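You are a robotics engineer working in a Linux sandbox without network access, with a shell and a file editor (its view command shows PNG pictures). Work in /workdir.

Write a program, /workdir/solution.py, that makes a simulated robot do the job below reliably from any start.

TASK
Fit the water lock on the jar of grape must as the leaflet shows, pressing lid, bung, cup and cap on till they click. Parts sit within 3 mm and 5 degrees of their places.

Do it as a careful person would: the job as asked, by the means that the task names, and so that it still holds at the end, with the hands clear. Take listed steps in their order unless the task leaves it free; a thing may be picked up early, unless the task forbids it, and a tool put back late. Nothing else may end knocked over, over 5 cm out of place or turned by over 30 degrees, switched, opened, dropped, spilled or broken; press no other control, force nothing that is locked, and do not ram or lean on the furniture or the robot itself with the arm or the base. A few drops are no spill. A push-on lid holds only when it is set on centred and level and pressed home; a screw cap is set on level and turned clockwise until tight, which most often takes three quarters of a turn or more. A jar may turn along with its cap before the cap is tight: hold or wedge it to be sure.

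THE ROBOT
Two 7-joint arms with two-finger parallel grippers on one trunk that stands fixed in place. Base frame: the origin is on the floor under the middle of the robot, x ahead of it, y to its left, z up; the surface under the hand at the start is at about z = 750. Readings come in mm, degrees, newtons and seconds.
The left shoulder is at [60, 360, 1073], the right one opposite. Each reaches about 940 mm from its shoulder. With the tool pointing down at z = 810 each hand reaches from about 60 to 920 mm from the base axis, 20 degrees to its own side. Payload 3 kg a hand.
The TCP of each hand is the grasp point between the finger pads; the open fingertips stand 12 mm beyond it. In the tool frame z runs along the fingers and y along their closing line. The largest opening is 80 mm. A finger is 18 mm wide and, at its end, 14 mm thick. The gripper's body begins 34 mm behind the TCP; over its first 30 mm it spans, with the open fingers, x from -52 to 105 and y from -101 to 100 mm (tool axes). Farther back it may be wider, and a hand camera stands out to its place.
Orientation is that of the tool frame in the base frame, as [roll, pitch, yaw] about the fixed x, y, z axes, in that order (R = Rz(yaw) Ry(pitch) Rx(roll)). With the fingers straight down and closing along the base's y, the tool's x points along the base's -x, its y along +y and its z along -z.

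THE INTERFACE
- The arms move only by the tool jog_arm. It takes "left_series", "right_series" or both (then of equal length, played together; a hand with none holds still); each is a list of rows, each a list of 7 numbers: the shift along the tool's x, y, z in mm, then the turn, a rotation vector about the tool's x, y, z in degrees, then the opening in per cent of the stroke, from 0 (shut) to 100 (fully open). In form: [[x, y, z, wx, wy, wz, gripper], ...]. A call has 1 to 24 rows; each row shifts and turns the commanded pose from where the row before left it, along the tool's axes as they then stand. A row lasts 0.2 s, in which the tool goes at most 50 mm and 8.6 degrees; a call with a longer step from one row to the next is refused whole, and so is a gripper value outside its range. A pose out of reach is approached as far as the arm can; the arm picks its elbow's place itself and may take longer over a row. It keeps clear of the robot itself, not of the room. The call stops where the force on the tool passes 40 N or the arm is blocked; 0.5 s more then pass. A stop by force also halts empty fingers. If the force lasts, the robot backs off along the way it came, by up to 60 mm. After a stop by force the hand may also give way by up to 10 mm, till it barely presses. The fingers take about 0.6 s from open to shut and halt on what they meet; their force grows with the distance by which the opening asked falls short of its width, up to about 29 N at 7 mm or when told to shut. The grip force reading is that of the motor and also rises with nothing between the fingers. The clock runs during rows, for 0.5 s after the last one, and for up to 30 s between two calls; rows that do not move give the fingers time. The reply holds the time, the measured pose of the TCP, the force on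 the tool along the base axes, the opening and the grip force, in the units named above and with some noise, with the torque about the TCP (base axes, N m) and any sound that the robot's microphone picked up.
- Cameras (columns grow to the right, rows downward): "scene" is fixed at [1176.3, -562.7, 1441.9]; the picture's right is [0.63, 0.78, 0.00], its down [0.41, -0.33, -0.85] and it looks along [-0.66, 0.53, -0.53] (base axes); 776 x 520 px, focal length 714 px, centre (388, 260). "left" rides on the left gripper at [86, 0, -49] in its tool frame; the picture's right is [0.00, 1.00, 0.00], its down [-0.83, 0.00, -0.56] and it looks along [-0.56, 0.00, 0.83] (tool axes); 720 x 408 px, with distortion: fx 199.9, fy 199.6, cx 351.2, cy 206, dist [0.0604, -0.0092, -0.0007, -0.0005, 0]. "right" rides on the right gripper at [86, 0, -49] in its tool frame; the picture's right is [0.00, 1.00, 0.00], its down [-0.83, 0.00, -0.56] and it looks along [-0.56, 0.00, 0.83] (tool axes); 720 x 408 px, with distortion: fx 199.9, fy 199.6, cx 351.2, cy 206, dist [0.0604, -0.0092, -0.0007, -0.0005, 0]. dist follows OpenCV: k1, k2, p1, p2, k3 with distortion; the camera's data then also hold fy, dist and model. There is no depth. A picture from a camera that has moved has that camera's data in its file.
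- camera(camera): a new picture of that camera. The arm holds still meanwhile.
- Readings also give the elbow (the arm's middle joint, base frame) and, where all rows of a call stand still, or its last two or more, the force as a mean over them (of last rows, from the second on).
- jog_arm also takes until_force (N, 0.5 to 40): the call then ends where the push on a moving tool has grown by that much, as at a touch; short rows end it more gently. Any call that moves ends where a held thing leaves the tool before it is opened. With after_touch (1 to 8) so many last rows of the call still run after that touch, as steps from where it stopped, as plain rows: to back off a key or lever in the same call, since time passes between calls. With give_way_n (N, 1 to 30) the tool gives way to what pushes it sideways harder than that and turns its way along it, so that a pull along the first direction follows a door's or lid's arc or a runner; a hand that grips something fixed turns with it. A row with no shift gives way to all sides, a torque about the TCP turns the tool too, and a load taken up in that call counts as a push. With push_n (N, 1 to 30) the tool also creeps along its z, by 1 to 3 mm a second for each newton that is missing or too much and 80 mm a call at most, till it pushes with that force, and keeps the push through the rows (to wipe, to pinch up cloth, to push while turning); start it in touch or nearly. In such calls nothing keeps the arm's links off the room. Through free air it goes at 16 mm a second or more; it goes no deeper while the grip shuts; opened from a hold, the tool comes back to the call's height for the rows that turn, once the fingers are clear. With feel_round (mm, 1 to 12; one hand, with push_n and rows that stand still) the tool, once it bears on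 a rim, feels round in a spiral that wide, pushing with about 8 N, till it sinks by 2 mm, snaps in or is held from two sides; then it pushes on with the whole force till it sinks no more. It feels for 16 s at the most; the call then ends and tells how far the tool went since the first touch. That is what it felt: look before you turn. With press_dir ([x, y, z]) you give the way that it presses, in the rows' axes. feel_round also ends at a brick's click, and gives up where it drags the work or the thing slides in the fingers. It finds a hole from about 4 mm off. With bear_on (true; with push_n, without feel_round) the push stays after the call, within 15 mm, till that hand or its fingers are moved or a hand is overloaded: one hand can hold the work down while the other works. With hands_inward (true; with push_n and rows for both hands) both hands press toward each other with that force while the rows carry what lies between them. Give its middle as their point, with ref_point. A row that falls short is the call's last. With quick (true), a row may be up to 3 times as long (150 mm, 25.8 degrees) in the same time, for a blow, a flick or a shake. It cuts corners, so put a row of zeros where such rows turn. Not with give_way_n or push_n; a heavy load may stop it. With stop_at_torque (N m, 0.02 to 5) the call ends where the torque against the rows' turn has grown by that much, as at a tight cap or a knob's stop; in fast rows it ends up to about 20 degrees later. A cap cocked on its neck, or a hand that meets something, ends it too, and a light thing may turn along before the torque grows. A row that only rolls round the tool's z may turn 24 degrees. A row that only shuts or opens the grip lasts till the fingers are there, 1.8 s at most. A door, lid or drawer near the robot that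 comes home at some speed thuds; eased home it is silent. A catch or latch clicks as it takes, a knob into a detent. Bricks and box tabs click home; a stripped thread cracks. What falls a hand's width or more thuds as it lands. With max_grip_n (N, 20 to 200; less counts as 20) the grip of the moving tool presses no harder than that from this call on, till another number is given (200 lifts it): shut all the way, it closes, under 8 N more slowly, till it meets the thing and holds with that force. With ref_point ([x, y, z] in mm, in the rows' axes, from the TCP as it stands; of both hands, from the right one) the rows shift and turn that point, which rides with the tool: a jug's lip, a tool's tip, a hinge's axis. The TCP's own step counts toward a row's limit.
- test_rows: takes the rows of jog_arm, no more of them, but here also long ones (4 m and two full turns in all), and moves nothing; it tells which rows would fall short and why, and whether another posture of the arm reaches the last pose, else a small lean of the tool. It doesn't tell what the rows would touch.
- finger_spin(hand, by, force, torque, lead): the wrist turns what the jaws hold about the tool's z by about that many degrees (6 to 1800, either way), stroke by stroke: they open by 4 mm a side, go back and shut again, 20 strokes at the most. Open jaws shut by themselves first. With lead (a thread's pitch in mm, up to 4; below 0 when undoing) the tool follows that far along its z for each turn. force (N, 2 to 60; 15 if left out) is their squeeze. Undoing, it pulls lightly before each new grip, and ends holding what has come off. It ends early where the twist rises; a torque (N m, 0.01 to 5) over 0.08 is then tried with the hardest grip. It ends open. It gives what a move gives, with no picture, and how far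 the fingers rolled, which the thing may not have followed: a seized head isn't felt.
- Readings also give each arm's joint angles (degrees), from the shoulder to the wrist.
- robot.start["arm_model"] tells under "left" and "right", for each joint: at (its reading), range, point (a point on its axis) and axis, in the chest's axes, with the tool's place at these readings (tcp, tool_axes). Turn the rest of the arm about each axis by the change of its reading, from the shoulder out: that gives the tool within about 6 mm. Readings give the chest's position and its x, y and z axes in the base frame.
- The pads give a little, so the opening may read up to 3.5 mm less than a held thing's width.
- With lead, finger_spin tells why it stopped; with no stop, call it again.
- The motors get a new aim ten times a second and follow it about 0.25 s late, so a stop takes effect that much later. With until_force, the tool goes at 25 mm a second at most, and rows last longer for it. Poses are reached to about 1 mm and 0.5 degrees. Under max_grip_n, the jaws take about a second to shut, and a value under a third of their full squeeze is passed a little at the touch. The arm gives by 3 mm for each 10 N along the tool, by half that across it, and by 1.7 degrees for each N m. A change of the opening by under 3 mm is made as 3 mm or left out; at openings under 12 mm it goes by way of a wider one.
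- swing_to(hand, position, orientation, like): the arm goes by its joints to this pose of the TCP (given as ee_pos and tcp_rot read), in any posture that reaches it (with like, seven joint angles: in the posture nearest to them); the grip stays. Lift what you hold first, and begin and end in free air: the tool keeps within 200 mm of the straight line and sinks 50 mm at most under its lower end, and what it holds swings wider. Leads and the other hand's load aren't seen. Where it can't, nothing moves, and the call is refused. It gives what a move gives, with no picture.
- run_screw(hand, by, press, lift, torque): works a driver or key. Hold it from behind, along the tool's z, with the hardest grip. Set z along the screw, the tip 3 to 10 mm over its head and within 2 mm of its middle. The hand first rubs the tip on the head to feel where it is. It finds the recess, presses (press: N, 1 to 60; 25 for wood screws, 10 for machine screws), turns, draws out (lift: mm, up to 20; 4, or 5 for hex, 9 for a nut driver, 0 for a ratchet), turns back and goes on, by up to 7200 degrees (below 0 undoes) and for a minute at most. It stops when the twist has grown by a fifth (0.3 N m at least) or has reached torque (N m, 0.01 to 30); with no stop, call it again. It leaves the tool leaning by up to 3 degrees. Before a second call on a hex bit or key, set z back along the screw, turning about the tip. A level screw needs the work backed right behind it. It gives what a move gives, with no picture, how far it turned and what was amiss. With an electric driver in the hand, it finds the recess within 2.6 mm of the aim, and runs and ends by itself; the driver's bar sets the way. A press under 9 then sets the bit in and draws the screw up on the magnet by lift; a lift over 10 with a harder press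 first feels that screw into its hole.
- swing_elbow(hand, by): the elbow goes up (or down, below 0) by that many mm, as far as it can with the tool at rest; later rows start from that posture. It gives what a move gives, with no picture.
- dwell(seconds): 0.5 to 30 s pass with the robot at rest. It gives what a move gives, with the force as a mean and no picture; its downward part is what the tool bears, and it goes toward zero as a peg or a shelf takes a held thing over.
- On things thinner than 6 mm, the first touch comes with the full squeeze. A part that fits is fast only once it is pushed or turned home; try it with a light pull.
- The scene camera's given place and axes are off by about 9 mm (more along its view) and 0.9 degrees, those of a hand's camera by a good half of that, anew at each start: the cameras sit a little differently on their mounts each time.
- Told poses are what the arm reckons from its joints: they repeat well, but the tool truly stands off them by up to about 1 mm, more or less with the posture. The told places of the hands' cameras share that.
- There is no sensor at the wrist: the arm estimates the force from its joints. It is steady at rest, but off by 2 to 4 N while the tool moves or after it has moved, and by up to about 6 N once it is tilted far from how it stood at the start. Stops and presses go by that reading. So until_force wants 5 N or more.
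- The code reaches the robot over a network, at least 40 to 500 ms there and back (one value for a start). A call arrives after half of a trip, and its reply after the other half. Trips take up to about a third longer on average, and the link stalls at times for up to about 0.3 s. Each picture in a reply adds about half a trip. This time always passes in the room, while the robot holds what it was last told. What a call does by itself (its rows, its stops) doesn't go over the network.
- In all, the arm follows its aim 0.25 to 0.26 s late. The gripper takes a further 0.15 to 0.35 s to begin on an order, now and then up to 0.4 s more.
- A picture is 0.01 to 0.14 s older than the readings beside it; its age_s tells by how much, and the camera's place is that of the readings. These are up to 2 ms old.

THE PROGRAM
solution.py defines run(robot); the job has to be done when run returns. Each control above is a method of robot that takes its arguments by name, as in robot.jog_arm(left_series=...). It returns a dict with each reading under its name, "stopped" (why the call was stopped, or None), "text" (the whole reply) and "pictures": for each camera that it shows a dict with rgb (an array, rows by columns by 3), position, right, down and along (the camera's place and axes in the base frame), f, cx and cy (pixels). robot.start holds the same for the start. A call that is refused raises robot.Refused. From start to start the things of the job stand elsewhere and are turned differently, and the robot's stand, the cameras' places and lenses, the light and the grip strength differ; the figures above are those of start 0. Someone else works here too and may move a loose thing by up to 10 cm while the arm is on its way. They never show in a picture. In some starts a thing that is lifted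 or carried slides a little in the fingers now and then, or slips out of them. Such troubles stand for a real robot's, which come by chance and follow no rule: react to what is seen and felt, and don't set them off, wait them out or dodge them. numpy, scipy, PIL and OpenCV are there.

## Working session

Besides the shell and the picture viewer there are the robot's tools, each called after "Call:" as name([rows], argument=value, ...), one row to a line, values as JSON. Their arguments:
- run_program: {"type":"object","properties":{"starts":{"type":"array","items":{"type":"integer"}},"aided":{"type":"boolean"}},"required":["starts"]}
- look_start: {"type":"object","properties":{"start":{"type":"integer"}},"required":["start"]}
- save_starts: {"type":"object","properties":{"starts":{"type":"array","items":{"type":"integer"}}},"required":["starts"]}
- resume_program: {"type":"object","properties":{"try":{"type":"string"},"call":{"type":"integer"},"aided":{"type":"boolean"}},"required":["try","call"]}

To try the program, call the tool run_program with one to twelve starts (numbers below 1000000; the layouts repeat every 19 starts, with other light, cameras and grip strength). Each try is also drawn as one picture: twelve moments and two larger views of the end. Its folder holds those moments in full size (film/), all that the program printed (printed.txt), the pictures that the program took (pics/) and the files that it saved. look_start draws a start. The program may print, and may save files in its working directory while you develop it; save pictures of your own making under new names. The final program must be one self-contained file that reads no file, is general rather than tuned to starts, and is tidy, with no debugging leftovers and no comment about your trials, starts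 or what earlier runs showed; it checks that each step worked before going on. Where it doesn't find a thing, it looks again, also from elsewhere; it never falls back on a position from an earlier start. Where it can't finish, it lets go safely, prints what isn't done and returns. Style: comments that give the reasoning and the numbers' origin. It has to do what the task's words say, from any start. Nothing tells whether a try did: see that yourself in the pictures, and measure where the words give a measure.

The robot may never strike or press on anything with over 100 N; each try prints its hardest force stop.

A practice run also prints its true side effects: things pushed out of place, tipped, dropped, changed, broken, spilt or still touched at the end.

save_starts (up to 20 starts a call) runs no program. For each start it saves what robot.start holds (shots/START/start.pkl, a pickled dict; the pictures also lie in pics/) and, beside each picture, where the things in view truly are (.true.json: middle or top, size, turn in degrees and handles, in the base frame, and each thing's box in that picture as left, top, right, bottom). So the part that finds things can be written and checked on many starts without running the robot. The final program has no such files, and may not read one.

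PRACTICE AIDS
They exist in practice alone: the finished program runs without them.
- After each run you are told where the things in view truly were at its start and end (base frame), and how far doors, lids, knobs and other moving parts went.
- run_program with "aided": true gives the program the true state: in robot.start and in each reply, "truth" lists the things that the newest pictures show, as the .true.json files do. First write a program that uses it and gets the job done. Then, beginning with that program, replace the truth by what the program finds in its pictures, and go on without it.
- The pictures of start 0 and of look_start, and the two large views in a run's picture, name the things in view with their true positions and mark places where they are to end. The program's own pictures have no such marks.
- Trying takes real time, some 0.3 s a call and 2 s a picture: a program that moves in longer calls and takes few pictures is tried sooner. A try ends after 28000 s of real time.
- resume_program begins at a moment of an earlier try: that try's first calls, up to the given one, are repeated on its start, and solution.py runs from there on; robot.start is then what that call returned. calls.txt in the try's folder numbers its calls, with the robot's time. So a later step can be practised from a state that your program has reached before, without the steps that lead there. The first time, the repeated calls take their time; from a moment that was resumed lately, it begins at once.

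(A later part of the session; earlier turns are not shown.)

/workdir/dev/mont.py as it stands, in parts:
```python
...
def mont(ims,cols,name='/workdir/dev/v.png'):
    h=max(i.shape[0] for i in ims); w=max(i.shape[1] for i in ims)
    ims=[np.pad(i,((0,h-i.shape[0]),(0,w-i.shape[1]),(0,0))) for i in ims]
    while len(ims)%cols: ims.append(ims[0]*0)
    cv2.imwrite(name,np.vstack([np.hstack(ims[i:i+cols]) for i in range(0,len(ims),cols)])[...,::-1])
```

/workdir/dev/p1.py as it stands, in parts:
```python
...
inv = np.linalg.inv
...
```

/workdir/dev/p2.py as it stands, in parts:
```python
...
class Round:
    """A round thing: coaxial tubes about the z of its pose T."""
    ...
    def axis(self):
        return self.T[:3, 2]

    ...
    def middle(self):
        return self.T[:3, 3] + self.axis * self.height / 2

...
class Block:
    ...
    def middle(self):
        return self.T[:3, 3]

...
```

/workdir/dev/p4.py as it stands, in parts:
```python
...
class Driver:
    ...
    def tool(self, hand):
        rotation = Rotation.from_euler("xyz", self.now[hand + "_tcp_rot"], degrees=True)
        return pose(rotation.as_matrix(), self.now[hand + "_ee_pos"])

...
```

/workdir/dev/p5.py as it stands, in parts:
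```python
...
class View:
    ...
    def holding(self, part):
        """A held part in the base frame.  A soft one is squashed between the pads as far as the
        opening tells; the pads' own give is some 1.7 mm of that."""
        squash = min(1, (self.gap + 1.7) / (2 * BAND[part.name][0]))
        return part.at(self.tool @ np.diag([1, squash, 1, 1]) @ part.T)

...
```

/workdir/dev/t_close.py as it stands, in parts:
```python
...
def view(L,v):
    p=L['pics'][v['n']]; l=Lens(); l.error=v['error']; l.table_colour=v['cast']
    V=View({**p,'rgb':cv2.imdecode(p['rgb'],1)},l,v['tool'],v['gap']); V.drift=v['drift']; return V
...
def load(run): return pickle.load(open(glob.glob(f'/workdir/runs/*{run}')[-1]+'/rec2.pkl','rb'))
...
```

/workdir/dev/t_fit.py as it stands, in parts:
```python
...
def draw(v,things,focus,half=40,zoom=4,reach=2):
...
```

```bash
cd /workdir/dev; cat rec.py x_rec.py t_run.py t_job.py t_close.py t_fit.py; ls /workdir /workdir/*/ | head -100
```

```text
"""dev only: records what a run saw"""
import pickle, cv2, numpy as np
class Rec:
    def __init__(s, robot): s._r=robot; s.start=robot.start; s.Refused=robot.Refused; s.log=[]; s.tag=''
    def __getattr__(s, name):
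        f=getattr(s._r,name)
        def call(**kw):
            r=f(**kw); d=dict(r)
            d['pictures']={c:{**p,'rgb':cv2.imencode('.png',p['rgb'])[1]} for c,p in r.get('pictures',{}).items()}
            s.log.append((name,kw,s.tag,d)); return r
        return call
    def save(s,name='rec.pkl'): pickle.dump(dict(start=dict(s.start),log=s.log),open(name,'wb'))
def load(run):
    """-> start, list of (camera, picture, readings, tag, truth)"""
    L=pickle.load(open(run+'/rec.pkl','rb')); now=L['start']; out=[]
    for name,kw,tag,d in L['log']:
        if 'left_ee_pos' in d: now=d
        for c,p in d['pictures'].items():
            out.append((c,{**p,'rgb':cv2.imdecode(p['rgb'],1)},now,tag,d.get('truth')))
    return L['start'],out

SHORT={'water lock bell':'bell','collared lid':'lid','rubber bung':'bung','water lock cup':'cup','vented cap':'cap','jar of grape must':'jar','wine board':'board','water lock leaflet':'leaflet'}
class Light(Rec):
    """records readings and numbers the pictures (the run's pics/ folder has them)"""
    def __init__(s,robot):
        Rec.__init__(s,robot); s.truth={}; s.pics=[]; s.see(robot.start)
    def see(s,d):
        for t in d.get('truth') or []: s.truth[SHORT.get(t['name'],t['name'])]=t
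    def __getattr__(s,name):
        f=getattr(s._r,name)
        def call(**kw):
            r=f(**kw); s.see(r); d=dict(r); d['pictures']={}
            for c,p in r.get('pictures',{}).items():
                p['n']=len(s.pics); s.pics.append({**p,'rgb':cv2.imencode('.png',p['rgb'])[1],'call':len(s.log),'cam':c})
            s.log.append((name,kw,s.tag,d)); return r
        return call
def instrument(G):
    import sys
    fit,init,run0=G['fit'],G['View'].__init__,G['run']; out=[]; R=[]
    def spy(guesses,views,others=(),*a,**k):
        before=[[(t.name,t.T) for t in g.things] for g in guesses]
        fit(guesses,views,others,*a,**k); who=sys._getframe(1).f_code.co_name
        if who=='track': who=sys._getframe(2).f_code.co_name+'/'+str(len(a and a[0]))
        if who=='find_near' or (who=='measure_held' and len(k['reaches'])>3): return
        out.append(dict(who=who,i=len(R[0].log),truth=dict(R[0].truth),others=[(t.name,t.T) for t in others],
            guesses=[dict(held=g.held,before=b,things=[(t.name,t.T) for t in g.things],agreement=g.agreement,seen=g.seen) for g,b in zip(guesses,before)],
            views=[dict(n=v.n,error=v.lens.error.copy(),drift=v.drift.copy(),cast=v.lens.table_colour,tool=v.tool,gap=v.gap) for v in views]))
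    def keep(self,picture,*a,**k): init(self,picture,*a,**k); self.n=picture.get('n')
    G['View'].__init__=keep; G['fit']=spy
    J=G['Job']; ev=[]
    def wrap(m):
        f=getattr(J,m)
        def g(self,*a,**k):
            e=dict(m=m,i0=len(R[0].log),args=[x if isinstance(x,(str,int,float)) else (x.hand,round(float(x.cost),1),int(x.lean)) if hasattr(x,'lean') else None for x in a]); ev.append(e)
            try: r=f(self,*a,**k); e['ret']=r if isinstance(r,np.ndarray) else None; return r
            except G['Trouble'] as t: e['trouble']=str(t); raise
            finally: e.update(i1=len(R[0].log),truth=dict(R[0].truth),things={n:t.T for n,t in self.things.items()},load={h:(l.name,l.T,self.driver.tool(h),self.taken.T) for h,l in self.driver.load.items() if l},clicks=self.driver.clicks)
        setattr(J,m,g)
    for m in ('take_stock','take','measure_held','aim','press_home','drop_in','inspect','nudge','press_from_above','put_down','back_off'): wrap(m)
    def run(robot):
        R.append(Light(robot))
        try: run0(R[0])
        finally: pickle.dump(dict(start=dict(robot.start),log=R[0].log,pics=R[0].pics,fits=out,events=ev),open('rec2.pkl','wb'))
    return run


import sys; sys.path.insert(0,'/workdir/dev')
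import rec as _rec
run = _rec.instrument(globals())
from t_close import *
def summary(run,verbose):
    L=pickle.load(open(run+'/rec2.pkl','rb')); log=L['log']; out=[]; tr=L['events'][-1]['truth']
    for e in L['events']:
        m=e['m']; T=e['truth']; s=None
        heard=' '.join(l[7:] for _,_,_,d in log[e['i0']:e['i1']] for l in d['text'].splitlines() if l.startswith('heard'))
        if m=='take': s=f"\n   {e['args'][0]} {e['args'][1][0][0]} c{e['args'][1][1]} l{e['args'][1][2]}"
        elif m=='aim' and 'trouble' not in e:
            (h,(n,Tl,tool,taken)),=e['load'].items(); p=Round(n,tool@Tl); j=e['things']['jar'][:3,3]
            top=T[(['jar']+ORDER)[ORDER.index(n)] if n!='cap' else 'cup']['centre']
            s=f"aim(stack{(j-top)[:2].round(1)})"
        elif m=='press_home':
            a=[x for x in L['events'] if x['m']=='aim' and x['i0']==e['i0']][0]
            if a.get('ret') is not None:
                h=e['args'][1][0]; s=''
                for n,kw,_,d in log[a['i1']:e['i1']]:
                    if 'until_force' in kw or 'push_n' in kw: s+=f"{'F' if 'feel_round' in kw else ''}{kw.get('push_n','t')}{(d[h+'_ee_pos']-a['ret'][:3,3]).round(0).astype(int)}".replace('  ',' ').replace('[ ','[')
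                s+=' '+heard
        elif m=='inspect' and 'trouble' not in e:
            n=e['args'][0]; p=Round(n,e['things'][n]); j=e['things']['jar'][:3,3]
            s=f"insp{(p.T[:3,3]-j-SEAT[n]*Z).round(1)}t{angle_between(p.axis,Z):.0f}"+(f" true{np.subtract(T[n]['centre'],T['cup']['centre'])[:2]}" if n=='bell' else '')
        elif m in('nudge','press_from_above','put_down','take_stock','back_off'): s=f"{m} {heard}".strip()
        if m=='measure_held' and e['load']:
            (h,(n,Tl,tool,taken)),=e['load'].items(); p=Round(n,tool@Tl); err=(p.middle-T[n]['centre'])@tool[:3,:3]
            dt=angle_between(p.axis,Z)-T[n]['tilt']
            if verbose or abs(err).max()>2.5 or abs(dt)>2.5: s=f"held{err.round(1)}t{dt:.0f}"
            if out and 'prev' in dir() and prev[0]==n and prev[2]>lasttake and not np.allclose(prev[1],taken): s=(s or '')+f" SLID{np.round(gap_between(prev[1],taken),1)}"
            prev=(n,taken,e['i0'])
        if m=='take': lasttake=e['i0']
        if 'trouble' in e and not any(e['trouble'] in o for o in out[-2:]): s=(s or '')+f" !!{e['trouble']}"
        if s: out.append(s)
    j=np.array(tr['jar']['centre']); want={'lid':928,'bung':941,'cup':969,'bell':979,'cap':1006}
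    errs={n:(np.linalg.norm(np.subtract(tr[n]['centre'],[*j[:2],want[n]])),tr[n]['tilt']) for n in ORDER}
    ok=all(a<=3 and b<=5 for a,b in errs.values())
    print(run.split('/')[-1],'layout',int(run.split('start')[-1])%19,'OK' if ok else 'FAIL',[round(float(a),1) for a,b in errs.values()],*out)
if __name__=='__main__':
    for run in sorted(glob.glob(f'/workdir/runs/{sys.argv[1]}*')): summary(run,len(sys.argv)>2)
from t_close import *
exec(source(7,8))
class R: pass
def job_at(run,k,m='take_stock'):
    """Job as after the k-th event m"""
    L=load(run); r=R(); r.start=L['start']; J=Job(r); e=[e for e in L['events'] if e['m']==m][k]
    J.things={n:thing(n,T) for n,T in e['things'].items()}
    J.home=[n for n in ORDER if n in J.things and J.offset(J.things[n])[0]<0.1]
    f=[f for f in L['fits'] if f['who'].startswith(('find_a','fit_fix')) and f['i']<=e['i1']][-1]
    J.views=[view(L,v) for v in f['views']]; J.driver.now=[d for _,_,_,d in L['log'][:e['i1']] if 'left_ee_pos' in d][-1]
    return L,J,e
if __name__=='__main__':
    L,J,e=job_at(sys.argv[1],int(sys.argv[2])); name=J.next; part=J.things[name]
    print(J.home,part.middle.round(1),part.axis.round(2),e['truth'][name])
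    print('direct',[(round(c,1),t.hand,t.lean) for c,t,l in J.direct_carries(part)])
    grips=all_grips(name); takes=[h for hand in HANDS for h in holds(J.driver,hand,part,grips,J.around(name))]
    print('takes',[(round(h.cost,1),h.hand[0],int(h.lean)) for h in takes])
    for place in itertools.islice(J.free_places(part,flat_ways(name)),14):
        mv=carries(J.driver,takes,grips,place,J.around(name)); th=J.direct_carries(place)
        print(place.middle.round(),place.axis.round(1),[round(m[0],1) for m in mv[:1]],[round(m[0],1) for m in th[:1]])
from t_fit import *
import pickle
def thing(n,T): return board_at(T) if n=='board' else leaflet_at(T) if n=='leaflet' else Round(n,T)
def view(L,v):
    p=L['pics'][v['n']]; l=Lens(); l.error=v['error']; l.table_colour=v['cast']
    V=View({**p,'rgb':cv2.imdecode(p['rgb'],1)},l,v['tool'],v['gap']); V.drift=v['drift']; return V
def shown(f,V): return [thing(n,V.tool@T if g['held'] else T) for g in f['guesses'] for n,T in g['things']]
def load(run): return pickle.load(open(glob.glob(f'/workdir/runs/*{run}')[-1]+'/rec2.pkl','rb'))
if __name__=='__main__':
    L=load(sys.argv[1]); F=L['fits']; ims=[]
    for name in sys.argv[2:]:
        A=[f for f in F if f['who']=='aim' and len(f['guesses'])==2 and f['guesses'][1]['things'][0][0]==name][-1]
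        I=[f for f in F if f['who']=='inspect' and f['guesses'][1]['things'][0][0]==name][-1]
        for f,vs in ((A,[A['views'][0],A['views'][-1]]),(I,I['views'][:1])):
            for v in vs:
                V=view(L,v); T=shown(f,V); foc=T[-1]
                if f is A: foc=foc.at(moved(foc.T,-15*Z))
                ims.append(draw(V,T,foc,half=80 if f is A else 50,zoom=2.8 if f is A else 4.48))
    mont(ims,3)
from t_col import *
import time
def draw(v,things,focus,half=40,zoom=4,reach=2):
    c=v.project(focus.middle[None])[0]; 
    M=np.array([[zoom,0,zoom*(half-c[0])],[0,zoom,zoom*(half-c[1])]])
    im=cv2.warpAffine(v.rgb,M,(int(2*half*zoom),)*2,flags=cv2.INTER_CUBIC).clip(0,255).astype(np.uint8)
    for t in things:
        if t.name in('leaflet',) and t is not focus: continue
        P,n,f,w,o=match_edges(v,t,things,reach)
        if not len(P): continue
        for u,fi,wi in zip(v.project(P),f,w):
            cv2.circle(im,tuple((M@[*u,1]).round().astype(int)),1,(0,255,0) if wi>0.2 and abs(fi)<0.7 else (255,255,0) if wi>0.2 else (255,0,0),-1)
    return im
def truth_things(n):
    T=layout_truth(n); j=T['jar']; sg=np.sign(j['yaw'])
    out={'jar':Round('jar',shift([*j['centre'][:2],758])),'board':board_at(shift([j['centre'][0]+20*sg,j['centre'][1],750]))}
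    out['holder']=Round('holder',shift(out['board'].middle+[-70*sg,120*sg,8]))
    for k in('lid','bung','bell','cap'):
        if T[k]['tilt']==0: out[k]=Round(k,shift([*T[k]['centre'][:2],758]))
    return out
if __name__=='__main__':
  for n,run in survey_runs()[:10]:
    s,V,lens=views_of(run); V=V[:6]
    for c in HANDS: lens[c].table_colour=np.median([v.table_colour() for v in V if v.name==c],0)
    TT=truth_things(n); t0=time.time()
    G={k:Guess([t],(10,10,0.5 if k=='board' else 3),(.1,.1,3) if k in('board','jar','holder') else 5) for k,t in TT.items()}
    fit(list(G.values()),V,reaches=(9,6,4,3,2,1.5),calibrate=True)
    print(n,round(time.time()-t0,1),*[f"{k}{np.round(g.things[0].middle-TT[k].middle,1)}{g.agreement:.2f}" for k,g in G.items()])
    print('    ',*[f"{np.round(lens[c].error[:3,3],1)} {Rotation.from_matrix(lens[c].error[:3,:3]).as_rotvec(degrees=True).round(2)} sd{np.sqrt(np.diag(inv(lens[c].information)))[:3].round(1)}" for c in HANDS])
/workdir:
dev
pics
runs
shots
solution.py
start0

/workdir/dev/:
__pycache__
a.txt
b.txt
base.py
build.sh
data.py
leaf.png
m0.png
m1.png
m2.png
m3.png
m4.png
mont.py
p1.py
p2.py
p3.py
p4.py
p5.py
p6.py
p7.py
p8.py
parts.png
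rec.py
replay.py
scenes.pkl
t_close.py
t_col.py
t_col2.py
t_crop.py
t_dbg.py
t_find.py
t_fit.py
t_held.py
t_job.py
t_lvl.py
t_margin.py
t_overlay.py
t_plan.py
t_raw.py
t_run.py
t_shape.py
t_show.py
t_sq.py
t_sq2.py
t_vote.py
t_why.py
t_why2.py
t_x.py
v.png
v2.png
x_probe.py
x_rec.py
x_survey.py

/workdir/pics/:

/workdir/runs/:
002_start4
003_start4
004_start15
005_start15
006_start15
007_start19
007_start30
008_start20
008_start21
008_start22
008_start23
008_start24
008_start25
008_start26
008_start27
008_start28
009_start29
009_start31
009_start32
009_start33
009_start34
009_start35
009_start36
009_start37
010_start47
011_start47
012_start38
012_start40
012_start45
013_start38
014_start57
014_start58
014_start59
```

```bash
cd /workdir/dev; cat ../runs/015_start64/printed.txt; python - <<'P'
from t_close import *
L=load('015_start64')
for e in L['events']:
    if e['i0']>150: print(e['m'],e['i0'],e['i1'],e['args'],e.get('trouble'))
e=[e for e in L['events'] if e['m']=='inspect'][-1]
print({n:T[:3,3].round(1) for n,T in e['things'].items()})
print({n:(t['centre'],t.get('tilt')) for n,t in e['truth'].items()})
P
```

```text
Moving the cup to a better place.
Trouble: the lid is not where it was seen.
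The lid is fitted.
The bung is fitted.
The cup is fitted.
Trouble: no hand can take the bell where it lies.
Trouble: the right arm has no clear way.
Trouble: the right arm has no clear way.
Trouble: the right arm has no clear way.
Trouble: the right arm has no clear way.
Not done: bell, cap not fitted.
measure_held 153 156 ['left'] None
measure_held 157 160 ['left'] None
measure_held 162 165 ['left'] None
inspect 174 183 ['lid'] None
take 183 201 ['bung', ('right', 0.2, 0)] None
measure_held 198 201 ['right'] None
press_home 201 229 ['bung', ('right', 0.4, 0)] None
aim 201 222 ['bung', ('right', 0.4, 0)] None
measure_held 205 208 ['right'] None
measure_held 210 213 ['right'] None
measure_held 216 219 ['right'] None
inspect 229 238 ['bung'] None
take 238 257 ['cup', ('right', 1.3, 40)] None
measure_held 254 257 ['right'] None
press_home 257 284 ['cup', ('right', 0.1, 0)] None
aim 257 278 ['cup', ('right', 0.1, 0)] None
measure_held 262 265 ['right'] None
measure_held 267 270 ['right'] None
measure_held 271 274 ['right'] None
inspect 284 294 ['cup'] None
take 294 314 ['bell', ('right', 2.2, 50)] None
measure_held 311 314 ['right'] None
drop_in 314 342 ['bell', ('right', 0.1, 0)] None
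aim 314 334 ['bell', ('right', 0.1, 0)] None
measure_held 319 322 ['right'] None
measure_held 323 326 ['right'] None
measure_held 327 330 ['right'] None
inspect 342 351 ['bell'] None
back_off 351 351 [] None
take_stock 351 465 [] the right arm has no clear way
back_off 465 466 [] None
take_stock 466 580 [] the right arm has no clear way
back_off 580 581 [] None
take_stock 581 694 [] the right arm has no clear way
back_off 694 695 [] None
take_stock 695 808 [] the right arm has no clear way
back_off 808 809 [] None
{'jar': array([680.3, -24. , 759.3]), 'board': array([660.2, -25.3, 749.7]), 'leaflet': array([815.1, 247.7, 750.5]), 'holder': array([ 720.1, -149.4,  758. ]), 'cap': array([ 623.9, -133.5,  758. ]), 'lid': array([680.3, -24. , 914.3]), 'bung': array([680.3, -24. , 929.3]), 'cup': array([680.3, -24. , 930.3]), 'bell': array([680.4, -21.9, 957.1])}
{'bell': ([681.0, -24.0, 978.0], 0), 'lid': ([681.0, -25.0, 928.0], 0), 'bung': ([681.0, -25.0, 941.0], 0), 'cup': ([681.0, -25.0, 969.0], 0), 'cap': ([624.0, -133.0, 765.0], 0), 'jar': ([681.0, -25.0, 840.0], 0), 'board': ([660.0, -25.0, 768.0], 0), 'leaflet': ([911.0, 249.0, 883.0], 0)}
```

```bash
cd /workdir/dev; cat ../runs/015_start67/printed.txt; python - <<'P'
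from t_close import *
L=load('015_start67')
for e in L['events']:
    if e['m']=='drop_in':
        print(e['m'],e['i0'],e['i1'],e['args'],e.get('trouble'))
        h=e['args'][1][0]
        for n,kw,_,d in L['log'][e['i1']-4:e['i1']]:
            print('  ',n,{k:(len(v) if isinstance(v,list) else v) for k,v in kw.items()},d.get(h+'_ee_pos'),d.get(h+'_tcp_rot'),d.get(h+'_wrist_force'),d.get(h+'_finger_gap'),d.get('stopped'))
        print('   ',{n:(t['centre'],t.get('tilt')) for n,t in e['truth'].items() if n in('bell','cup')})
P
```

```text
The lid is fitted.
The bung is fitted.
The cup is fitted.
Trouble: the bell met something on its way into the cup.
Trouble: the bell met something on its way into the cup.
Trouble: the bell was put down to be taken afresh.
Trouble: the bell is not where it was seen.
Trouble: the bell met something on its way into the cup.
Trouble: the bell was put down to be taken afresh.
Trouble: the bell met something on its way into the cup.
Trouble: the bell met something on its way into the cup.
Trouble: the bell was put down to be taken afresh.
Trouble: the jar is not where it was seen.
Trouble: the jar is not where it was seen.
Trouble: the bell was put down to be taken afresh.
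Trouble: the bell is not where it was seen.
Not done: bell, cap not fitted.
drop_in 208 229 ['bell', ('left', 0.1, 0)] the bell met something on its way into the cup
   jog_arm {'left_series': 1} [577.4, -64.9, 1057.3] [179.6, 50.5, 44.9] [-2.6, -0.1, 1.9] 21.6 None
   jog_arm {'left_series': 1} [577.5, -66.6, 1056.2] [-179.6, 50.0, 45.0] [-3.4, 1.6, 1.3] 21.6 None
   jog_arm {'left_series': 1} [577.5, -65.0, 1057.0] [179.6, 50.5, 44.9] [-2.1, -0.9, 0.8] 21.6 None
   jog_arm {'left_series': 11, 'until_force': 5} [577.8, -64.9, 1052.5] [179.6, 50.5, 44.9] [-1.8, 1.2, 2.2] 21.6 stopped in row 4 (left hand): the force on the tool changed by as much as was asked; the commanded pose now lies on the row's line, as far along as the tool got
    {'bell': ([575.0, -68.0, 1030.0], 1), 'cup': ([570.0, -75.0, 969.0], 0)}
drop_in 245 268 ['bell', ('left', 0.1, 0)] the bell met something on its way into the cup
   jog_arm {'left_series': 1} [577.7, -65.3, 1056.4] [179.7, 50.2, 44.8] [-3.1, 0.1, 2.0] 21.6 None
   jog_arm {'left_series': 1} [576.9, -66.5, 1056.8] [-179.4, 50.2, 45.4] [-1.5, 0.1, 0.7] 21.6 None
   jog_arm {'left_series': 1} [577.7, -65.7, 1056.7] [179.7, 50.2, 44.8] [-2.4, 1.0, 0.9] 21.6 None
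   jog_arm {'left_series': 11, 'until_force': 5} [577.6, -66.1, 1052.7] [179.7, 50.2, 44.8] [-2.1, 1.5, 1.9] 21.6 stopped in row 3 (left hand): the force on the tool changed by as much as was asked; the commanded pose now lies on the row's line, as far along as the tool got
    {'bell': ([575.0, -69.0, 1030.0], 1), 'cup': ([570.0, -75.0, 969.0], 0)}
drop_in 384 408 ['bell', ('left', 0.1, 0)] the bell met something on its way into the cup
   jog_arm {'left_series': 1} [576.1, -66.2, 1051.6] [179.8, 53.3, 44.7] [-1.9, -1.1, 1.7] 21.8 None
   jog_arm {'left_series': 1} [576.3, -66.0, 1051.5] [179.8, 53.3, 44.7] [-2.5, -0.7, 2.2] 21.8 None
   jog_arm {'left_series': 1} [577.1, -66.7, 1052.0] [179.8, 53.8, 45.2] [-1.1, 0.3, 1.1] 21.8 None
   jog_arm {'left_series': 9, 'until_force': 5} [577.3, -66.4, 1049.3] [179.8, 53.8, 45.2] [-2.0, 0.0, 3.4] 21.8 stopped in row 4 (left hand): the force on the tool changed by as much as was asked; the commanded pose now lies on the row's line, as far along as the tool got
    {'bell': ([577.0, -68.0, 1029.0], 16), 'cup': ([570.0, -75.0, 969.0], 0)}
drop_in 484 507 ['bell', ('left', 0.1, 0)] the bell met something on its way into the cup
   jog_arm {'left_series': 1} [575.8, -69.3, 1053.1] [179.5, 54.3, 44.7] [-2.9, 1.0, 1.1] 21.8 None
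   jog_arm {'left_series': 1} [575.6, -67.4, 1052.9] [-179.9, 54.0, 44.9] [-0.6, 0.8, 0.3] 21.8 None
   jog_arm {'left_series': 1} [575.5, -67.7, 1052.8] [-180.0, 54.0, 44.8] [-1.0, 1.1, 1.1] 21.8 None
   jog_arm {'left_series': 10, 'until_force': 5} [575.4, -67.9, 1048.5] [-180.0, 54.0, 44.9] [-2.6, 1.2, 3.4] 21.8 stopped in row 4 (left hand): the force on the tool changed by as much as was asked; the commanded pose now lies on the row's line, as far along as the tool got
    {'bell': ([574.0, -70.0, 1028.0], 16), 'cup': ([570.0, -75.0, 969.0], 0)}
drop_in 522 543 ['bell', ('left', 0.1, 0)] the bell met something on its way into the cup
   jog_arm {'left_series': 1} [582.7, -61.8, 1051.7] [-179.9, 61.3, 45.0] [-1.7, 1.0, 2.6] 21.8 None
   jog_arm {'left_series': 1} [582.1, -61.3, 1051.9] [-179.9, 61.3, 45.0] [-2.7, 0.9, 2.4] 21.8 None
   jog_arm {'left_series': 1} [582.0, -61.3, 1050.8] [179.1, 61.3, 44.1] [-2.9, -0.2, 3.4] 21.8 None
   jog_arm {'left_series': 9, 'until_force': 5} [582.5, -61.0, 1049.8] [179.1, 61.3, 44.1] [-1.0, -0.5, 2.7] 21.8 stopped in row 3 (left hand): the force on the tool changed by as much as was asked; the commanded pose now lies on the row's line, as far along as the tool got
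    {'bell': ([579.0, -65.0, 1030.0], 8), 'cup': ([570.0, -75.0, 969.0], 0)}
drop_in 621 631 ['bell', ('left', 0.1, 0)] the jar is not where it was seen
   jog_arm {'left_series': 1} [571.8, -73.8, 1075.4] [-179.6, 80.2, 45.2] [-2.8, 0.7, 3.8] 21.6 None
   jog_arm {'left_series': 1} [571.7, -73.8, 1075.4] [-179.6, 80.2, 45.2] [-2.9, 0.6, 3.6] 21.6 None
   jog_arm {'left_series': 1} [571.7, -73.8, 1075.4] [-179.6, 80.2, 45.2] [-2.9, 0.5, 3.7] 21.6 None
   camera {'camera': 'left'} None None None None None
    {'bell': ([567.0, -79.0, 1055.0], 179), 'cup': ([570.0, -75.0, 969.0], 0)}
drop_in 646 653 ['bell', ('left', 0.1, 0)] the jar is not where it was seen
   swing_to {'hand': 'left', 'position': 3, 'orientation': 3, 'like': 7} [573.6, -70.8, 1089.3] [-179.4, 80.2, 45.6] [-2.6, 2.8, 1.1] 21.6 None
   jog_arm {'left_series': 1} [573.5, -70.7, 1089.3] [-179.2, 80.1, 45.8] [-2.6, 2.9, 1.1] 21.6 None
   jog_arm {'left_series': 1} [573.6, -70.6, 1089.3] [-179.2, 80.1, 45.8] [-2.5, 2.7, 0.9] 21.6 None
   camera {'camera': 'left'} None None None None None
    {'bell': ([569.0, -76.0, 1069.0], 179), 'cup': ([570.0, -75.0, 969.0], 0)}
```

```bash
cd /workdir/dev; python t_run.py 015_start67 v | sed -n 5,5p | cut -c1-900; python - <<'P'
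from t_close import *
L=load('015_start67')
ims=[]
for f in L['fits']:
    if f['who']=='measure_held' and f['guesses'][0]['things'][0][0]=='bell' and f['i']<270:
        V=view(L,f['views'][0]); T=[V.holding(Round(n,T)) for n,T in f['guesses'][0]['things']]
        tr=f['truth']['bell']
        print(f['i'],round(f['guesses'][0]['agreement'],2),f['guesses'][0]['seen'],((T[0].middle-tr['centre'])@V.tool[:3,:3]).round(1), (inv(V.tool)@[*tr['centre'],1])[:3].round(1),tr['tilt'],V.gap)
        ims.append(draw(V,T,T[0],half=60,zoom=3))
mont(ims,4)
P
cat mont.py; grep -n "def mont" -A8 t_*.py | head -20
```

```text
   bell l c2.3 l50 held[ 1.8  0.3 -0.7]t1  !!the bell met something on its way into the cup aim(stack[-0.4  2.1]) held[ 0.7 -1.6 -0.6]t-1 held[ 0.9 -1.3 -0.6]t-1 held[-3.4 -0.7  4.6]t1 SLID[7.1 0.4] back_off take_stock  !!the bell met something on its way into the cup aim(stack[-0.5  1.9]) held[-2.9 -0.4  5.1]t-1 held[-3.5 -1.3  4.9]t-1 held[-3.3 -0.9  5.1]t-1 back_off take_stock put_down held[ 2.4  0.4 -1.6]t1 SLID[7.4 0.1] back_off take_stock 
208 0.96 80.0 [ 1.8  0.5 -1.1] [13.4 -1.6 18.3] 89 21.6
215 0.78 80.0 [ 0.6 -0.9  0. ] [14.5 -0.  17.3] 1 21.6
219 0.79 80.0 [ 0.6 -0.9 -0.4] [14.6 -0.  17.7] 1 21.6
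224 0.57 80.0 [ 0.1  0.  -0.9] [15.1 -0.2 18.2] 0 21.6
253 0.87 82.0 [-3.2  0.   5.4] [14.6 -0.6 17.7] 1 21.6
258 0.88 82.0 [-3.6 -0.6  4.9] [15.   0.1 18.1] 1 21.6
263 0.84 82.0 [-3.3 -0.6  5.4] [14.7  0.1 17.7] 1 21.6
import sys,pickle,cv2,numpy as np
def shots(run):
    L=pickle.load(open(run+'/log.pkl','rb'))
    return [(e[1],e[2],e[3]['pictures'][e[1]]) for e in L['log'] if e[0]=='shot']
def mont(ims,cols,name='/workdir/dev/v.png'):
    h=max(i.shape[0] for i in ims); w=max(i.shape[1] for i in ims)
    ims=[np.pad(i,((0,h-i.shape[0]),(0,w-i.shape[1]),(0,0))) for i in ims]
    while len(ims)%cols: ims.append(ims[0]*0)
    cv2.imwrite(name,np.vstack([np.hstack(ims[i:i+cols]) for i in range(0,len(ims),cols)])[...,::-1])
```

View /workdir/dev/v.png

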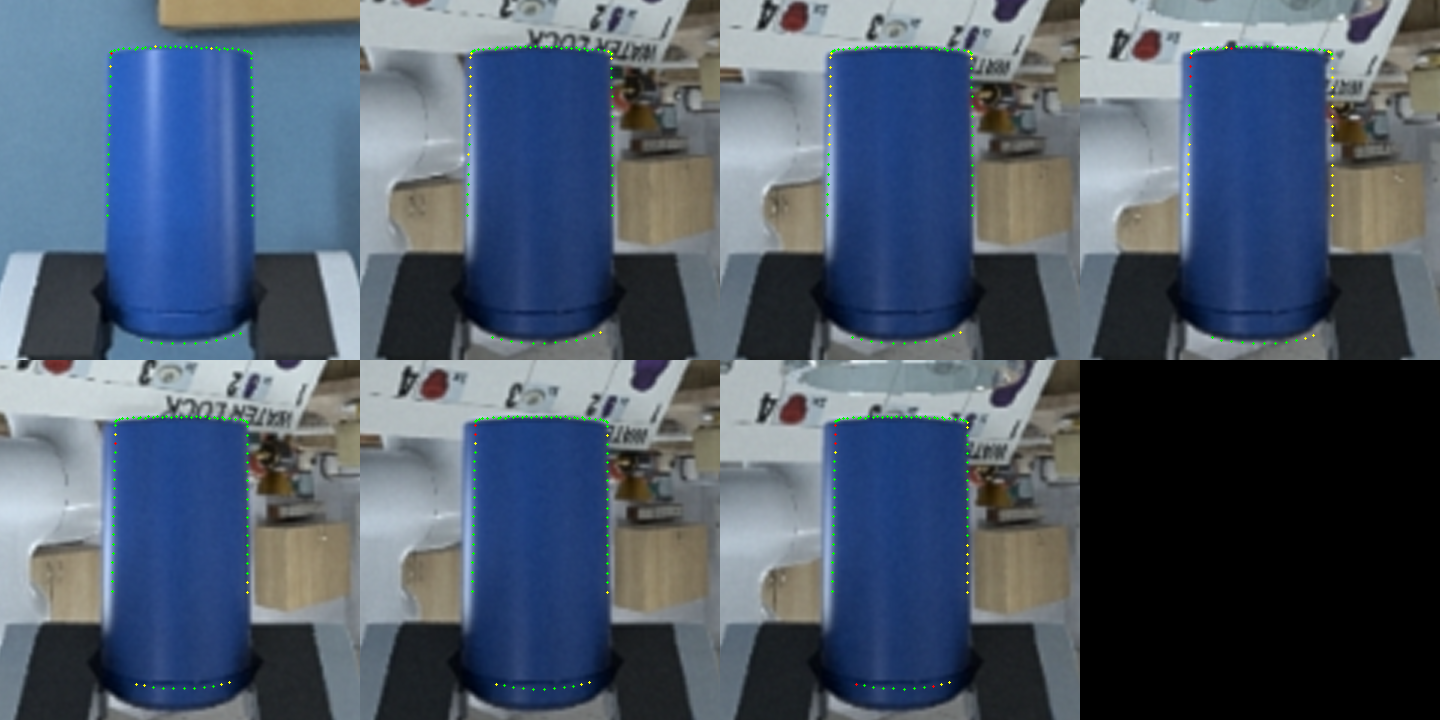

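```bash
cd /workdir/dev; cat > t_slide.py <<'P'
from t_close import *
for run in sorted(glob.glob('/workdir/runs/*/rec2.pkl')):
    if sys.argv[1:] and not any(a in run for a in sys.argv[1:]): continue
    L=pickle.load(open(run,'rb')); seq=[]; last=None
    takes=[e['i0'] for e in L.get('events',[]) if e['m']=='take']
    for f in L['fits']:
        if f['who']=='measure_held' and len(f['guesses'])==1:
            n=f['guesses'][0]['things'][0][0]; tool=f['views'][0]['tool']; tr=f['truth'].get(n)
            if tr is None: continue
            k=sum(t<f['i'] for t in takes)
            p=(inv(tool)@[*tr['centre'],1])[:3]
            if last is None or last[0]!=(n,k): seq.append([n,[]])
            seq[-1][1].append((p,tool[:3,:3].T@-Z,tr['tilt'],f['guesses'][0]['agreement'],Round(n,f['guesses'][0]['before'][0][1]).middle)); last=((n,k),)
    for n,s in seq:
        P=np.array([x[0] for x in s]); d=P-P[0]
        a=s[0][4]-P[0]
        if np.abs(d[:,::2]).max()>1.6 or np.abs(a[::2]).max()>2.2: print(run.split('/')[-2],n,'anchor err',a.round(1),'moves',d[1:,::2].round(1).tolist(),'down',s[-1][1][::2].round(1),[x[2] for x in s],[round(float(x[3]),2) for x in s])
P
python t_slide.py 2>&1 | cut -c1-260
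```

```text
012_start38 bung anchor err [-0.1  1.4 -0.1] moves [[0.0, 0.0], [0.0, 0.0], [0.0, 0.0], [0.0, 0.0], [0.0, 0.0], [0.0, 0.0], [0.0, 0.0], [0.0, 0.0], [0.0, 0.0], [0.0, 0.0], [0.0, 0.0], [0.0, 0.0], [0.0, 0.0], [0.0, 0.0], [0.0, 0.0], [0.0, 0.0], [0.0, 0.0], [0.0
012_start38 cup anchor err [-1.9 -1.  -2.4] moves [[-1.8, -0.1], [-0.9, -0.2], [-1.6, 0.4]] down [0.6 0.8] [91, 1, 1, 1] [0.73, 0.61, 0.67, 0.67]
012_start38 cap anchor err [-1.9 -1.  -1.8] moves [[-1.9, 0.1], [-1.8, 0.1], [-1.5, 0.3]] down [0. 1.] [19, 0, 1, 1] [0.95, 0.97, 0.94, 0.92]
012_start40 cup anchor err [2.4 1.1 0.4] moves [[1.1, 0.9], [0.6, 1.0], [0.6, 1.0], [0.6, 1.0], [0.6, 1.0], [0.6, 1.0], [0.6, 1.0], [0.6, 1.0], [0.6, 1.0], [0.6, 1.0], [0.6, 1.0], [0.6, 1.0], [0.6, 1.0], [0.6, 1.0], [0.6, 1.0], [0.6, 1.0], [0.6, 1.0], [0.6, 1.
012_start40 bell anchor err [-0.  -0.4  0.3] moves [[1.3, 0.3], [-0.5, 4.1], [-0.8, 3.1], [-1.3, 3.9], [-0.5, 3.2]] down [0.8 0.6] [87, 87, 90, 1, 2, 1] [0.92, 0.94, 0.99, 0.63, 0.8, 0.77]
012_start45 lid anchor err [ 2.4 -1.2 -0.2] moves [[1.5, 0.1], [1.4, -0.5], [1.1, 0.3]] down [-0.2  1. ] [0, 10, 11, 11] [0.62, 0.66, 0.66, 0.8]
014_start57 lid anchor err [-2.5  0.2 -1.4] moves [[-2.2, -0.6], [-2.9, 0.1], [-2.7, -0.6]] down [-0.  1.] [10, 1, 1, 1] [0.98, 0.98, 0.95, 0.98]
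014_start57 cup anchor err [-3.4  0.7 -3.6] moves [[-1.5, -1.6], [-1.7, -1.1], [-1.0, -1.3]] down [0.7 0.8] [91, 1, 1, 1] [0.3, 0.62, 0.57, 0.56]
014_start57 cap anchor err [-2.3  1.2 -1.6] moves [[-1.4, -0.7], [-1.7, -0.4], [-2.0, -0.1]] down [-0.  1.] [20, 1, 2, 2] [1.0, 1.0, 1.0, 0.98]
014_start58 lid anchor err [-0.1 -1.4 -0.8] moves [[-0.6, 3.3], [-0.9, 3.7], [-0.6, 3.0]] down [0. 1.] [0, 1, 0, 0] [0.99, 0.98, 0.96, 0.98]
014_start58 bung anchor err [ 0.9 -0.9  0.2] moves [[1.5, 4.7], [1.7, 4.5], [2.7, 7.0]] down [0.2 1. ] [1, 1, 0, 1] [0.97, 0.73, 0.99, 0.23]
014_start58 cup anchor err [-0.8 -0.4 -2.5] moves [[-0.4, -0.3], [-0.5, -0.5], [0.1, -0.2]] down [0.6 0.8] [90, 2, 2, 2] [0.76, 0.47, 0.48, 0.46]
014_start58 bell anchor err [ 0.4 -0.7  0.2] moves [[-0.5, 0.5], [-0.5, 1.2], [0.0, 2.5]] down [0.5 0.9] [0, 0, 0, 1] [0.97, 0.89, 0.92, 0.86]
014_start59 bung anchor err [-1.9  0.6 -0.6] moves [[-1.6, 0.4], [-1.5, 0.8], [-1.0, 0.8], [-2.0, 1.9], [-1.1, 1.8], [-1.9, 1.9]] down [0.2 1. ] [0, 1, 0, 0, 1, 0, 1] [0.99, 0.96, 0.99, 0.99, 0.95, 0.96, 0.99]
014_start59 cup anchor err [-0.7 -1.  -3.4] moves [[-0.2, -1.3], [-0.6, -1.7], [-0.9, -1.7]] down [1.  0.2] [90, 0, 0, 0] [0.25, 0.49, 0.54, 0.5]
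014_start59 bell anchor err [ 0.8 -0.8 -2. ] moves [[0.3, 1.8]] down [-0.3  0.9] [90, 94] [0.91, 0.81]
014_start59 bell anchor err [ 10.9  -0.7 -10.7] moves [[0.3, 0.5], [0.6, 0.7], [0.1, 0.8]] down [0.4 0.9] [62, 2, 2, 2] [0.32, 0.89, 0.89, 0.89]
014_start60 cup anchor err [-0.6  0.6 -3. ] moves [[-1.8, -0.5], [-1.6, -0.2], [-1.5, -0.8]] down [0.6 0.8] [90, 0, 0, 0] [0.82, 0.47, 0.49, 0.46]
014_start60 cap anchor err [ 2.3  1.5 -0.2] moves [[1.4, -0.2], [0.7, -0.4], [1.4, 0.1]] down [-0.  1.] [0, 1, 1, 1] [1.0, 0.85, 0.83, 0.46]
014_start61 cup anchor err [-0.4  3.1 -3. ] moves [[1.3, -0.7], [2.1, -1.0], [1.7, -1.7]] down [0.6 0.8] [90, 3, 2, 2] [0.42, 0.42, 0.42, 0.39]
014_start62 bung anchor err [-0.4  1.  -1. ] moves [[0.2, 3.6], [0.3, 3.9], [-0.6, 4.1]] down [0.2 1. ] [1, 1, 0, 0] [0.86, 0.1, 0.99, 0.95]
015_start63 cup anchor err [1.6 1.9 0.2] moves [[2.2, 5.3], [1.9, 5.5], [1.8, 5.4]] down [0.6 0.8] [90, 2, 1, 0] [0.67, 0.39, 0.66, 0.66]
015_start63 bell anchor err [ 2.5  0.5 -1.4] moves [[0.0, 0.6], [-0.8, 0.1], [0.5, 0.7]] down [0.5 0.9] [1, 1, 1, 1] [0.93, 0.89, 0.81, 0.84]
015_start63 cap anchor err [-0.6  0.3 -0.3] moves [[0.3, 3.8], [-0.1, 4.7], [-0.8, 3.8]] down [0.4 0.9] [18, 4, 2, 2] [0.91, 0.14, 0.74, 0.73]
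015_start64 cup anchor err [-0.1 -0.8 -3.2] moves [[-0.5, -1.6], [-0.1, -1.5], [-0.5, -1.6]] down [0.6 0.8] [90, 0, 0, 0] [0.54, 0.69, 0.64, 0.64]
015_start66 bell anchor err [ 0.8 -0.6 -1.6] moves [[-1.8, 2.8], [-2.1, 3.0], [-2.0, 2.7]] down [-0.  1.] [0, 0, 0, 0] [0.99, 0.82, 0.82, 0.83]
015_start67 bung anchor err [ 0.7 -1.3  0.2] moves [[1.0, 0.3], [1.0, 0.5], [1.9, 0.7]] down [0.2 1. ] [0, 1, 1, 1] [0.69, 1.0, 0.99, 1.0]
015_start67 cup anchor err [-1.4 -1.1 -4. ] moves [[-0.6, -1.7], [-0.6, -2.2], [-1.0, -1.9]] down [0.6 0.8] [78, 1, 1, 0] [0.7, 0.21, 0.48, 0.42]
015_start67 bell anchor err [ 1.5  1.6 -1.3] moves [[1.1, -1.0], [1.1, -0.5], [1.7, -0.1], [1.2, -0.5], [1.5, -0.1], [1.3, -0.5], [0.4, 0.4]] down [-0.6  0.8] [89, 1, 1, 0, 1, 1, 1, 89] [0.96, 0.78, 0.79, 0.57, 0.87, 0.88, 0.84, 0.66]
015_start67 bell anchor err [ 1.   1.5 -1.1] moves [[0.3, -0.8], [0.5, -0.6], [0.9, -0.5], [1.1, -0.4], [0.5, -0.5], [0.4, -0.7], [0.6, 1.8]] down [-0.5  0.8] [90, 1, 1, 2, 16, 8, 8, 98] [0.99, 0.6, 0.58, 0.45, 0.49, 0.71, 0.68, 0.48]
015_start67 bell anchor err [ 1.4 -1.3 -3.3] moves [[-0.1, -0.4], [0.4, -0.9], [0.3, -1.0], [2.1, -0.1]] down [-0.2  1. ] [90, 179, 179, 179, 90] [0.98, 0.76, 0.75, 0.72, 0.97]
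015_start68 cup anchor err [-1.4  2.  -2.4] moves [[-1.8, -0.6]] down [-0.5  0.9] [90, 90] [0.85, 0.58]
015_start68 lid anchor err [ 1.1  0.4 -0.6] moves [[-0.0, 3.3], [0.4, 3.1], [0.9, 2.3]] down [0.3 0.9] [0, 1, 1, 1] [0.85, 0.64, 0.86, 0.69]
015_start68 cup anchor err [-3.7 -0.4 -2.4] moves [[-1.9, 3.8], [-1.3, 3.6], [-1.6, 3.4]] down [0.6 0.8] [90, 3, 2, 2] [0.22, 0.3, 0.57, 0.59]
015_start68 bell anchor err [ 0.8 -1.1 -0.3] moves [[0.3, 2.7], [0.5, 2.7], [0.6, 2.7]] down [0.6 0.8] [1, 2, 7, 6] [0.85, 0.66, 0.97, 0.95]
015_start68 cap anchor err [ 0.5 -1.  -1.4] moves [[-1.0, -0.4], [-1.7, 0.1], [-2.2, 0.1]] down [0.3 0.9] [0, 0, 0, 1] [0.85, 0.91, 0.9, 0.89]
015_start80 cup anchor err [-1.6  1.4 -3.6] moves [[-0.7, -0.7], [-0.9, -0.1], [0.1, -0.1]] down [0.6 0.8] [90, 1, 1, 1] [0.37, 0.55, 0.59, 0.57]
015_start81 bell anchor err [ 2.8  0.4 -2.9] moves [[-0.1, 0.0], [0.0, -0.7], [-0.1, -0.0]] down [0.5 0.9] [1, 1, 1, 1] [0.97, 0.94, 0.99, 0.98]
```

```bash
cd /workdir/dev; cat > t_y.py <<'P'
from t_close import *
for run in sorted(glob.glob('/workdir/runs/01[45]*/rec2.pkl')):
    L=pickle.load(open(run,'rb')); out={}
    for f in L['fits']:
        if f['who']=='measure_held' and len(f['guesses'])==1 and f['guesses'][0]['agreement']>0.45:
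            n,T=f['guesses'][0]['things'][0]; p=Round(n,T); h=L['pics'][f['views'][0]['n']]['cam']
            out.setdefault(h,{}).setdefault(n,[]).append((p.middle[1],np.degrees(p.axis[1])))
    for h,d in out.items(): print(run.split('/')[-2],h[0],*[f"{n} {np.array(v)[:4,0].round(1).tolist()} r{np.abs(np.array(v)[:4,1]).max():.1f}".replace(', ',' ') for n,v in d.items()])
P
python t_y.py 2>&1 | cut -c1-260
```

```text
014_start57 r lid [-0.8 -0.7 -0.7 -0.7] r0.1 bung [-0.9 -0.9 -0.9 -0.8] r0.1 bell [-0.5 -0.5 -0.5 -0.5] r0.0
014_start57 l cup [-0.3 -0.2 -0.2] r0.1 cap [-0.1 -0.1 -0.1 -0.1] r0.1
014_start58 r lid [0.2 0.0 0.0 0.0] r0.1 bung [-0.1 -0.1 -0.0] r0.1
014_start58 l cup [-0.2 -0.5 -0.3 -0.4] r0.1 bell [-0.5 -0.5 -0.5 -0.5] r0.1 cap [-0.4 -0.4 -0.4 -0.5] r0.1
014_start59 r lid [0.7 0.7 0.7 0.7] r0.2 bung [0.6 0.6 0.6 0.5] r0.0 cup [1.1 1.3 1.3] r0.7
014_start59 l bell [1.2 1.0 1.2 1.1] r0.1 cap [1.0 1.1 1.0 1.0] r0.0
014_start60 r lid [1.1 1.1 1.1 1.1] r0.2 bell [1.2 1.3 1.3 1.2] r0.2
014_start60 l bung [0.0 -0.0 -0.1 -0.1] r0.0 cup [-0.1 -0.1 -0.0 0.0] r0.2 cap [-0.1 -0.1 -0.2 -0.3] r0.1
014_start61 r lid [0.1 0.1 0.1 0.4] r0.3 bung [0.2 0.3 0.3 0.3] r0.0
014_start62 r lid [-0.2 -0.1 -0.1 -0.1] r0.1
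014_start62 l bung [-1.6 -1.9 -1.6] r0.1
015_start63 l cup [-0.8] r0.2 cap [-0.5 -0.9 -1.0] r0.2
015_start63 r lid [-0.4 -0.5 -0.4 -0.7] r0.2 bung [-0.6 -0.6 -0.6 -0.6] r0.0 cup [-0.6 -0.8 -0.8] r0.2 bell [-1.0 -1.0 -1.0 -0.8] r0.1
015_start64 r cup [0.7 0.6 0.5 0.4] r0.3 bung [0.9 0.8 0.9 0.8] r0.0 bell [1.1 0.9 1.0 1.0] r0.1
015_start64 l lid [-0.1 0.0 0.0 -0.1] r0.2
015_start65 r lid [0.5 0.5 0.5 0.4] r0.1 bell [0.6 0.7 0.7 0.7] r0.1
015_start65 l bung [-1.0 -1.1 -1.1 -0.9] r0.1 cup [-0.4] r0.3 cap [-0.7 -0.9 -0.8 -0.9] r0.1
015_start66 l lid [-1.2 -1.1 -1.1 -0.8] r0.4 cap [-0.7 -0.5 -0.6 -0.6] r0.2
015_start66 r bung [-0.3 -0.2 -0.2 -0.2] r0.1 cup [-0.6 -0.5 -0.5 -0.5] r0.3 bell [-0.3 -0.2 -0.2 -0.2] r0.1
015_start67 r lid [-0.6 -0.6 -0.6 -0.4] r0.2 bung [-0.3 -0.4 -0.4 -0.3] r0.0
015_start67 l cup [-0.9 -0.7] r0.4 bell [-1.1 -0.9 -0.9 -0.2] r0.1
015_start68 r cup [-0.2 -0.3] r0.2 bung [-0.7 -0.4 -0.4 -0.5] r0.0 bell [-0.9 -0.8 -1.0 -1.1] r0.2 cap [-0.4 -0.3 -0.4 -0.3] r0.1
015_start68 l lid [0.3 0.2 0.2 0.1] r0.1 cup [0.1 0.1] r0.1
015_start80 r bell [0.7 0.8 0.8 0.2] r0.1 lid [0.6 0.1 0.8 0.9] r0.2 bung [1.1 1.0 1.0 0.8] r0.1 cup [0.0 0.0 0.2] r1.0
015_start80 l cap [0.5 0.5 0.5 0.5] r0.0
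015_start81 l cup [-0.4 -0.5] r0.1 bung [-0.2 -0.2 -0.2 -0.2] r0.1 cap [-0.3 -0.3 -0.4 -0.3] r0.0
015_start81 r lid [-0.4 -0.4 -0.4 -0.3] r0.1 cup [-0.4 -0.3 -0.2 -0.1] r0.1 bell [0.1 -0.0 -0.0 -0.0] r0.1
```

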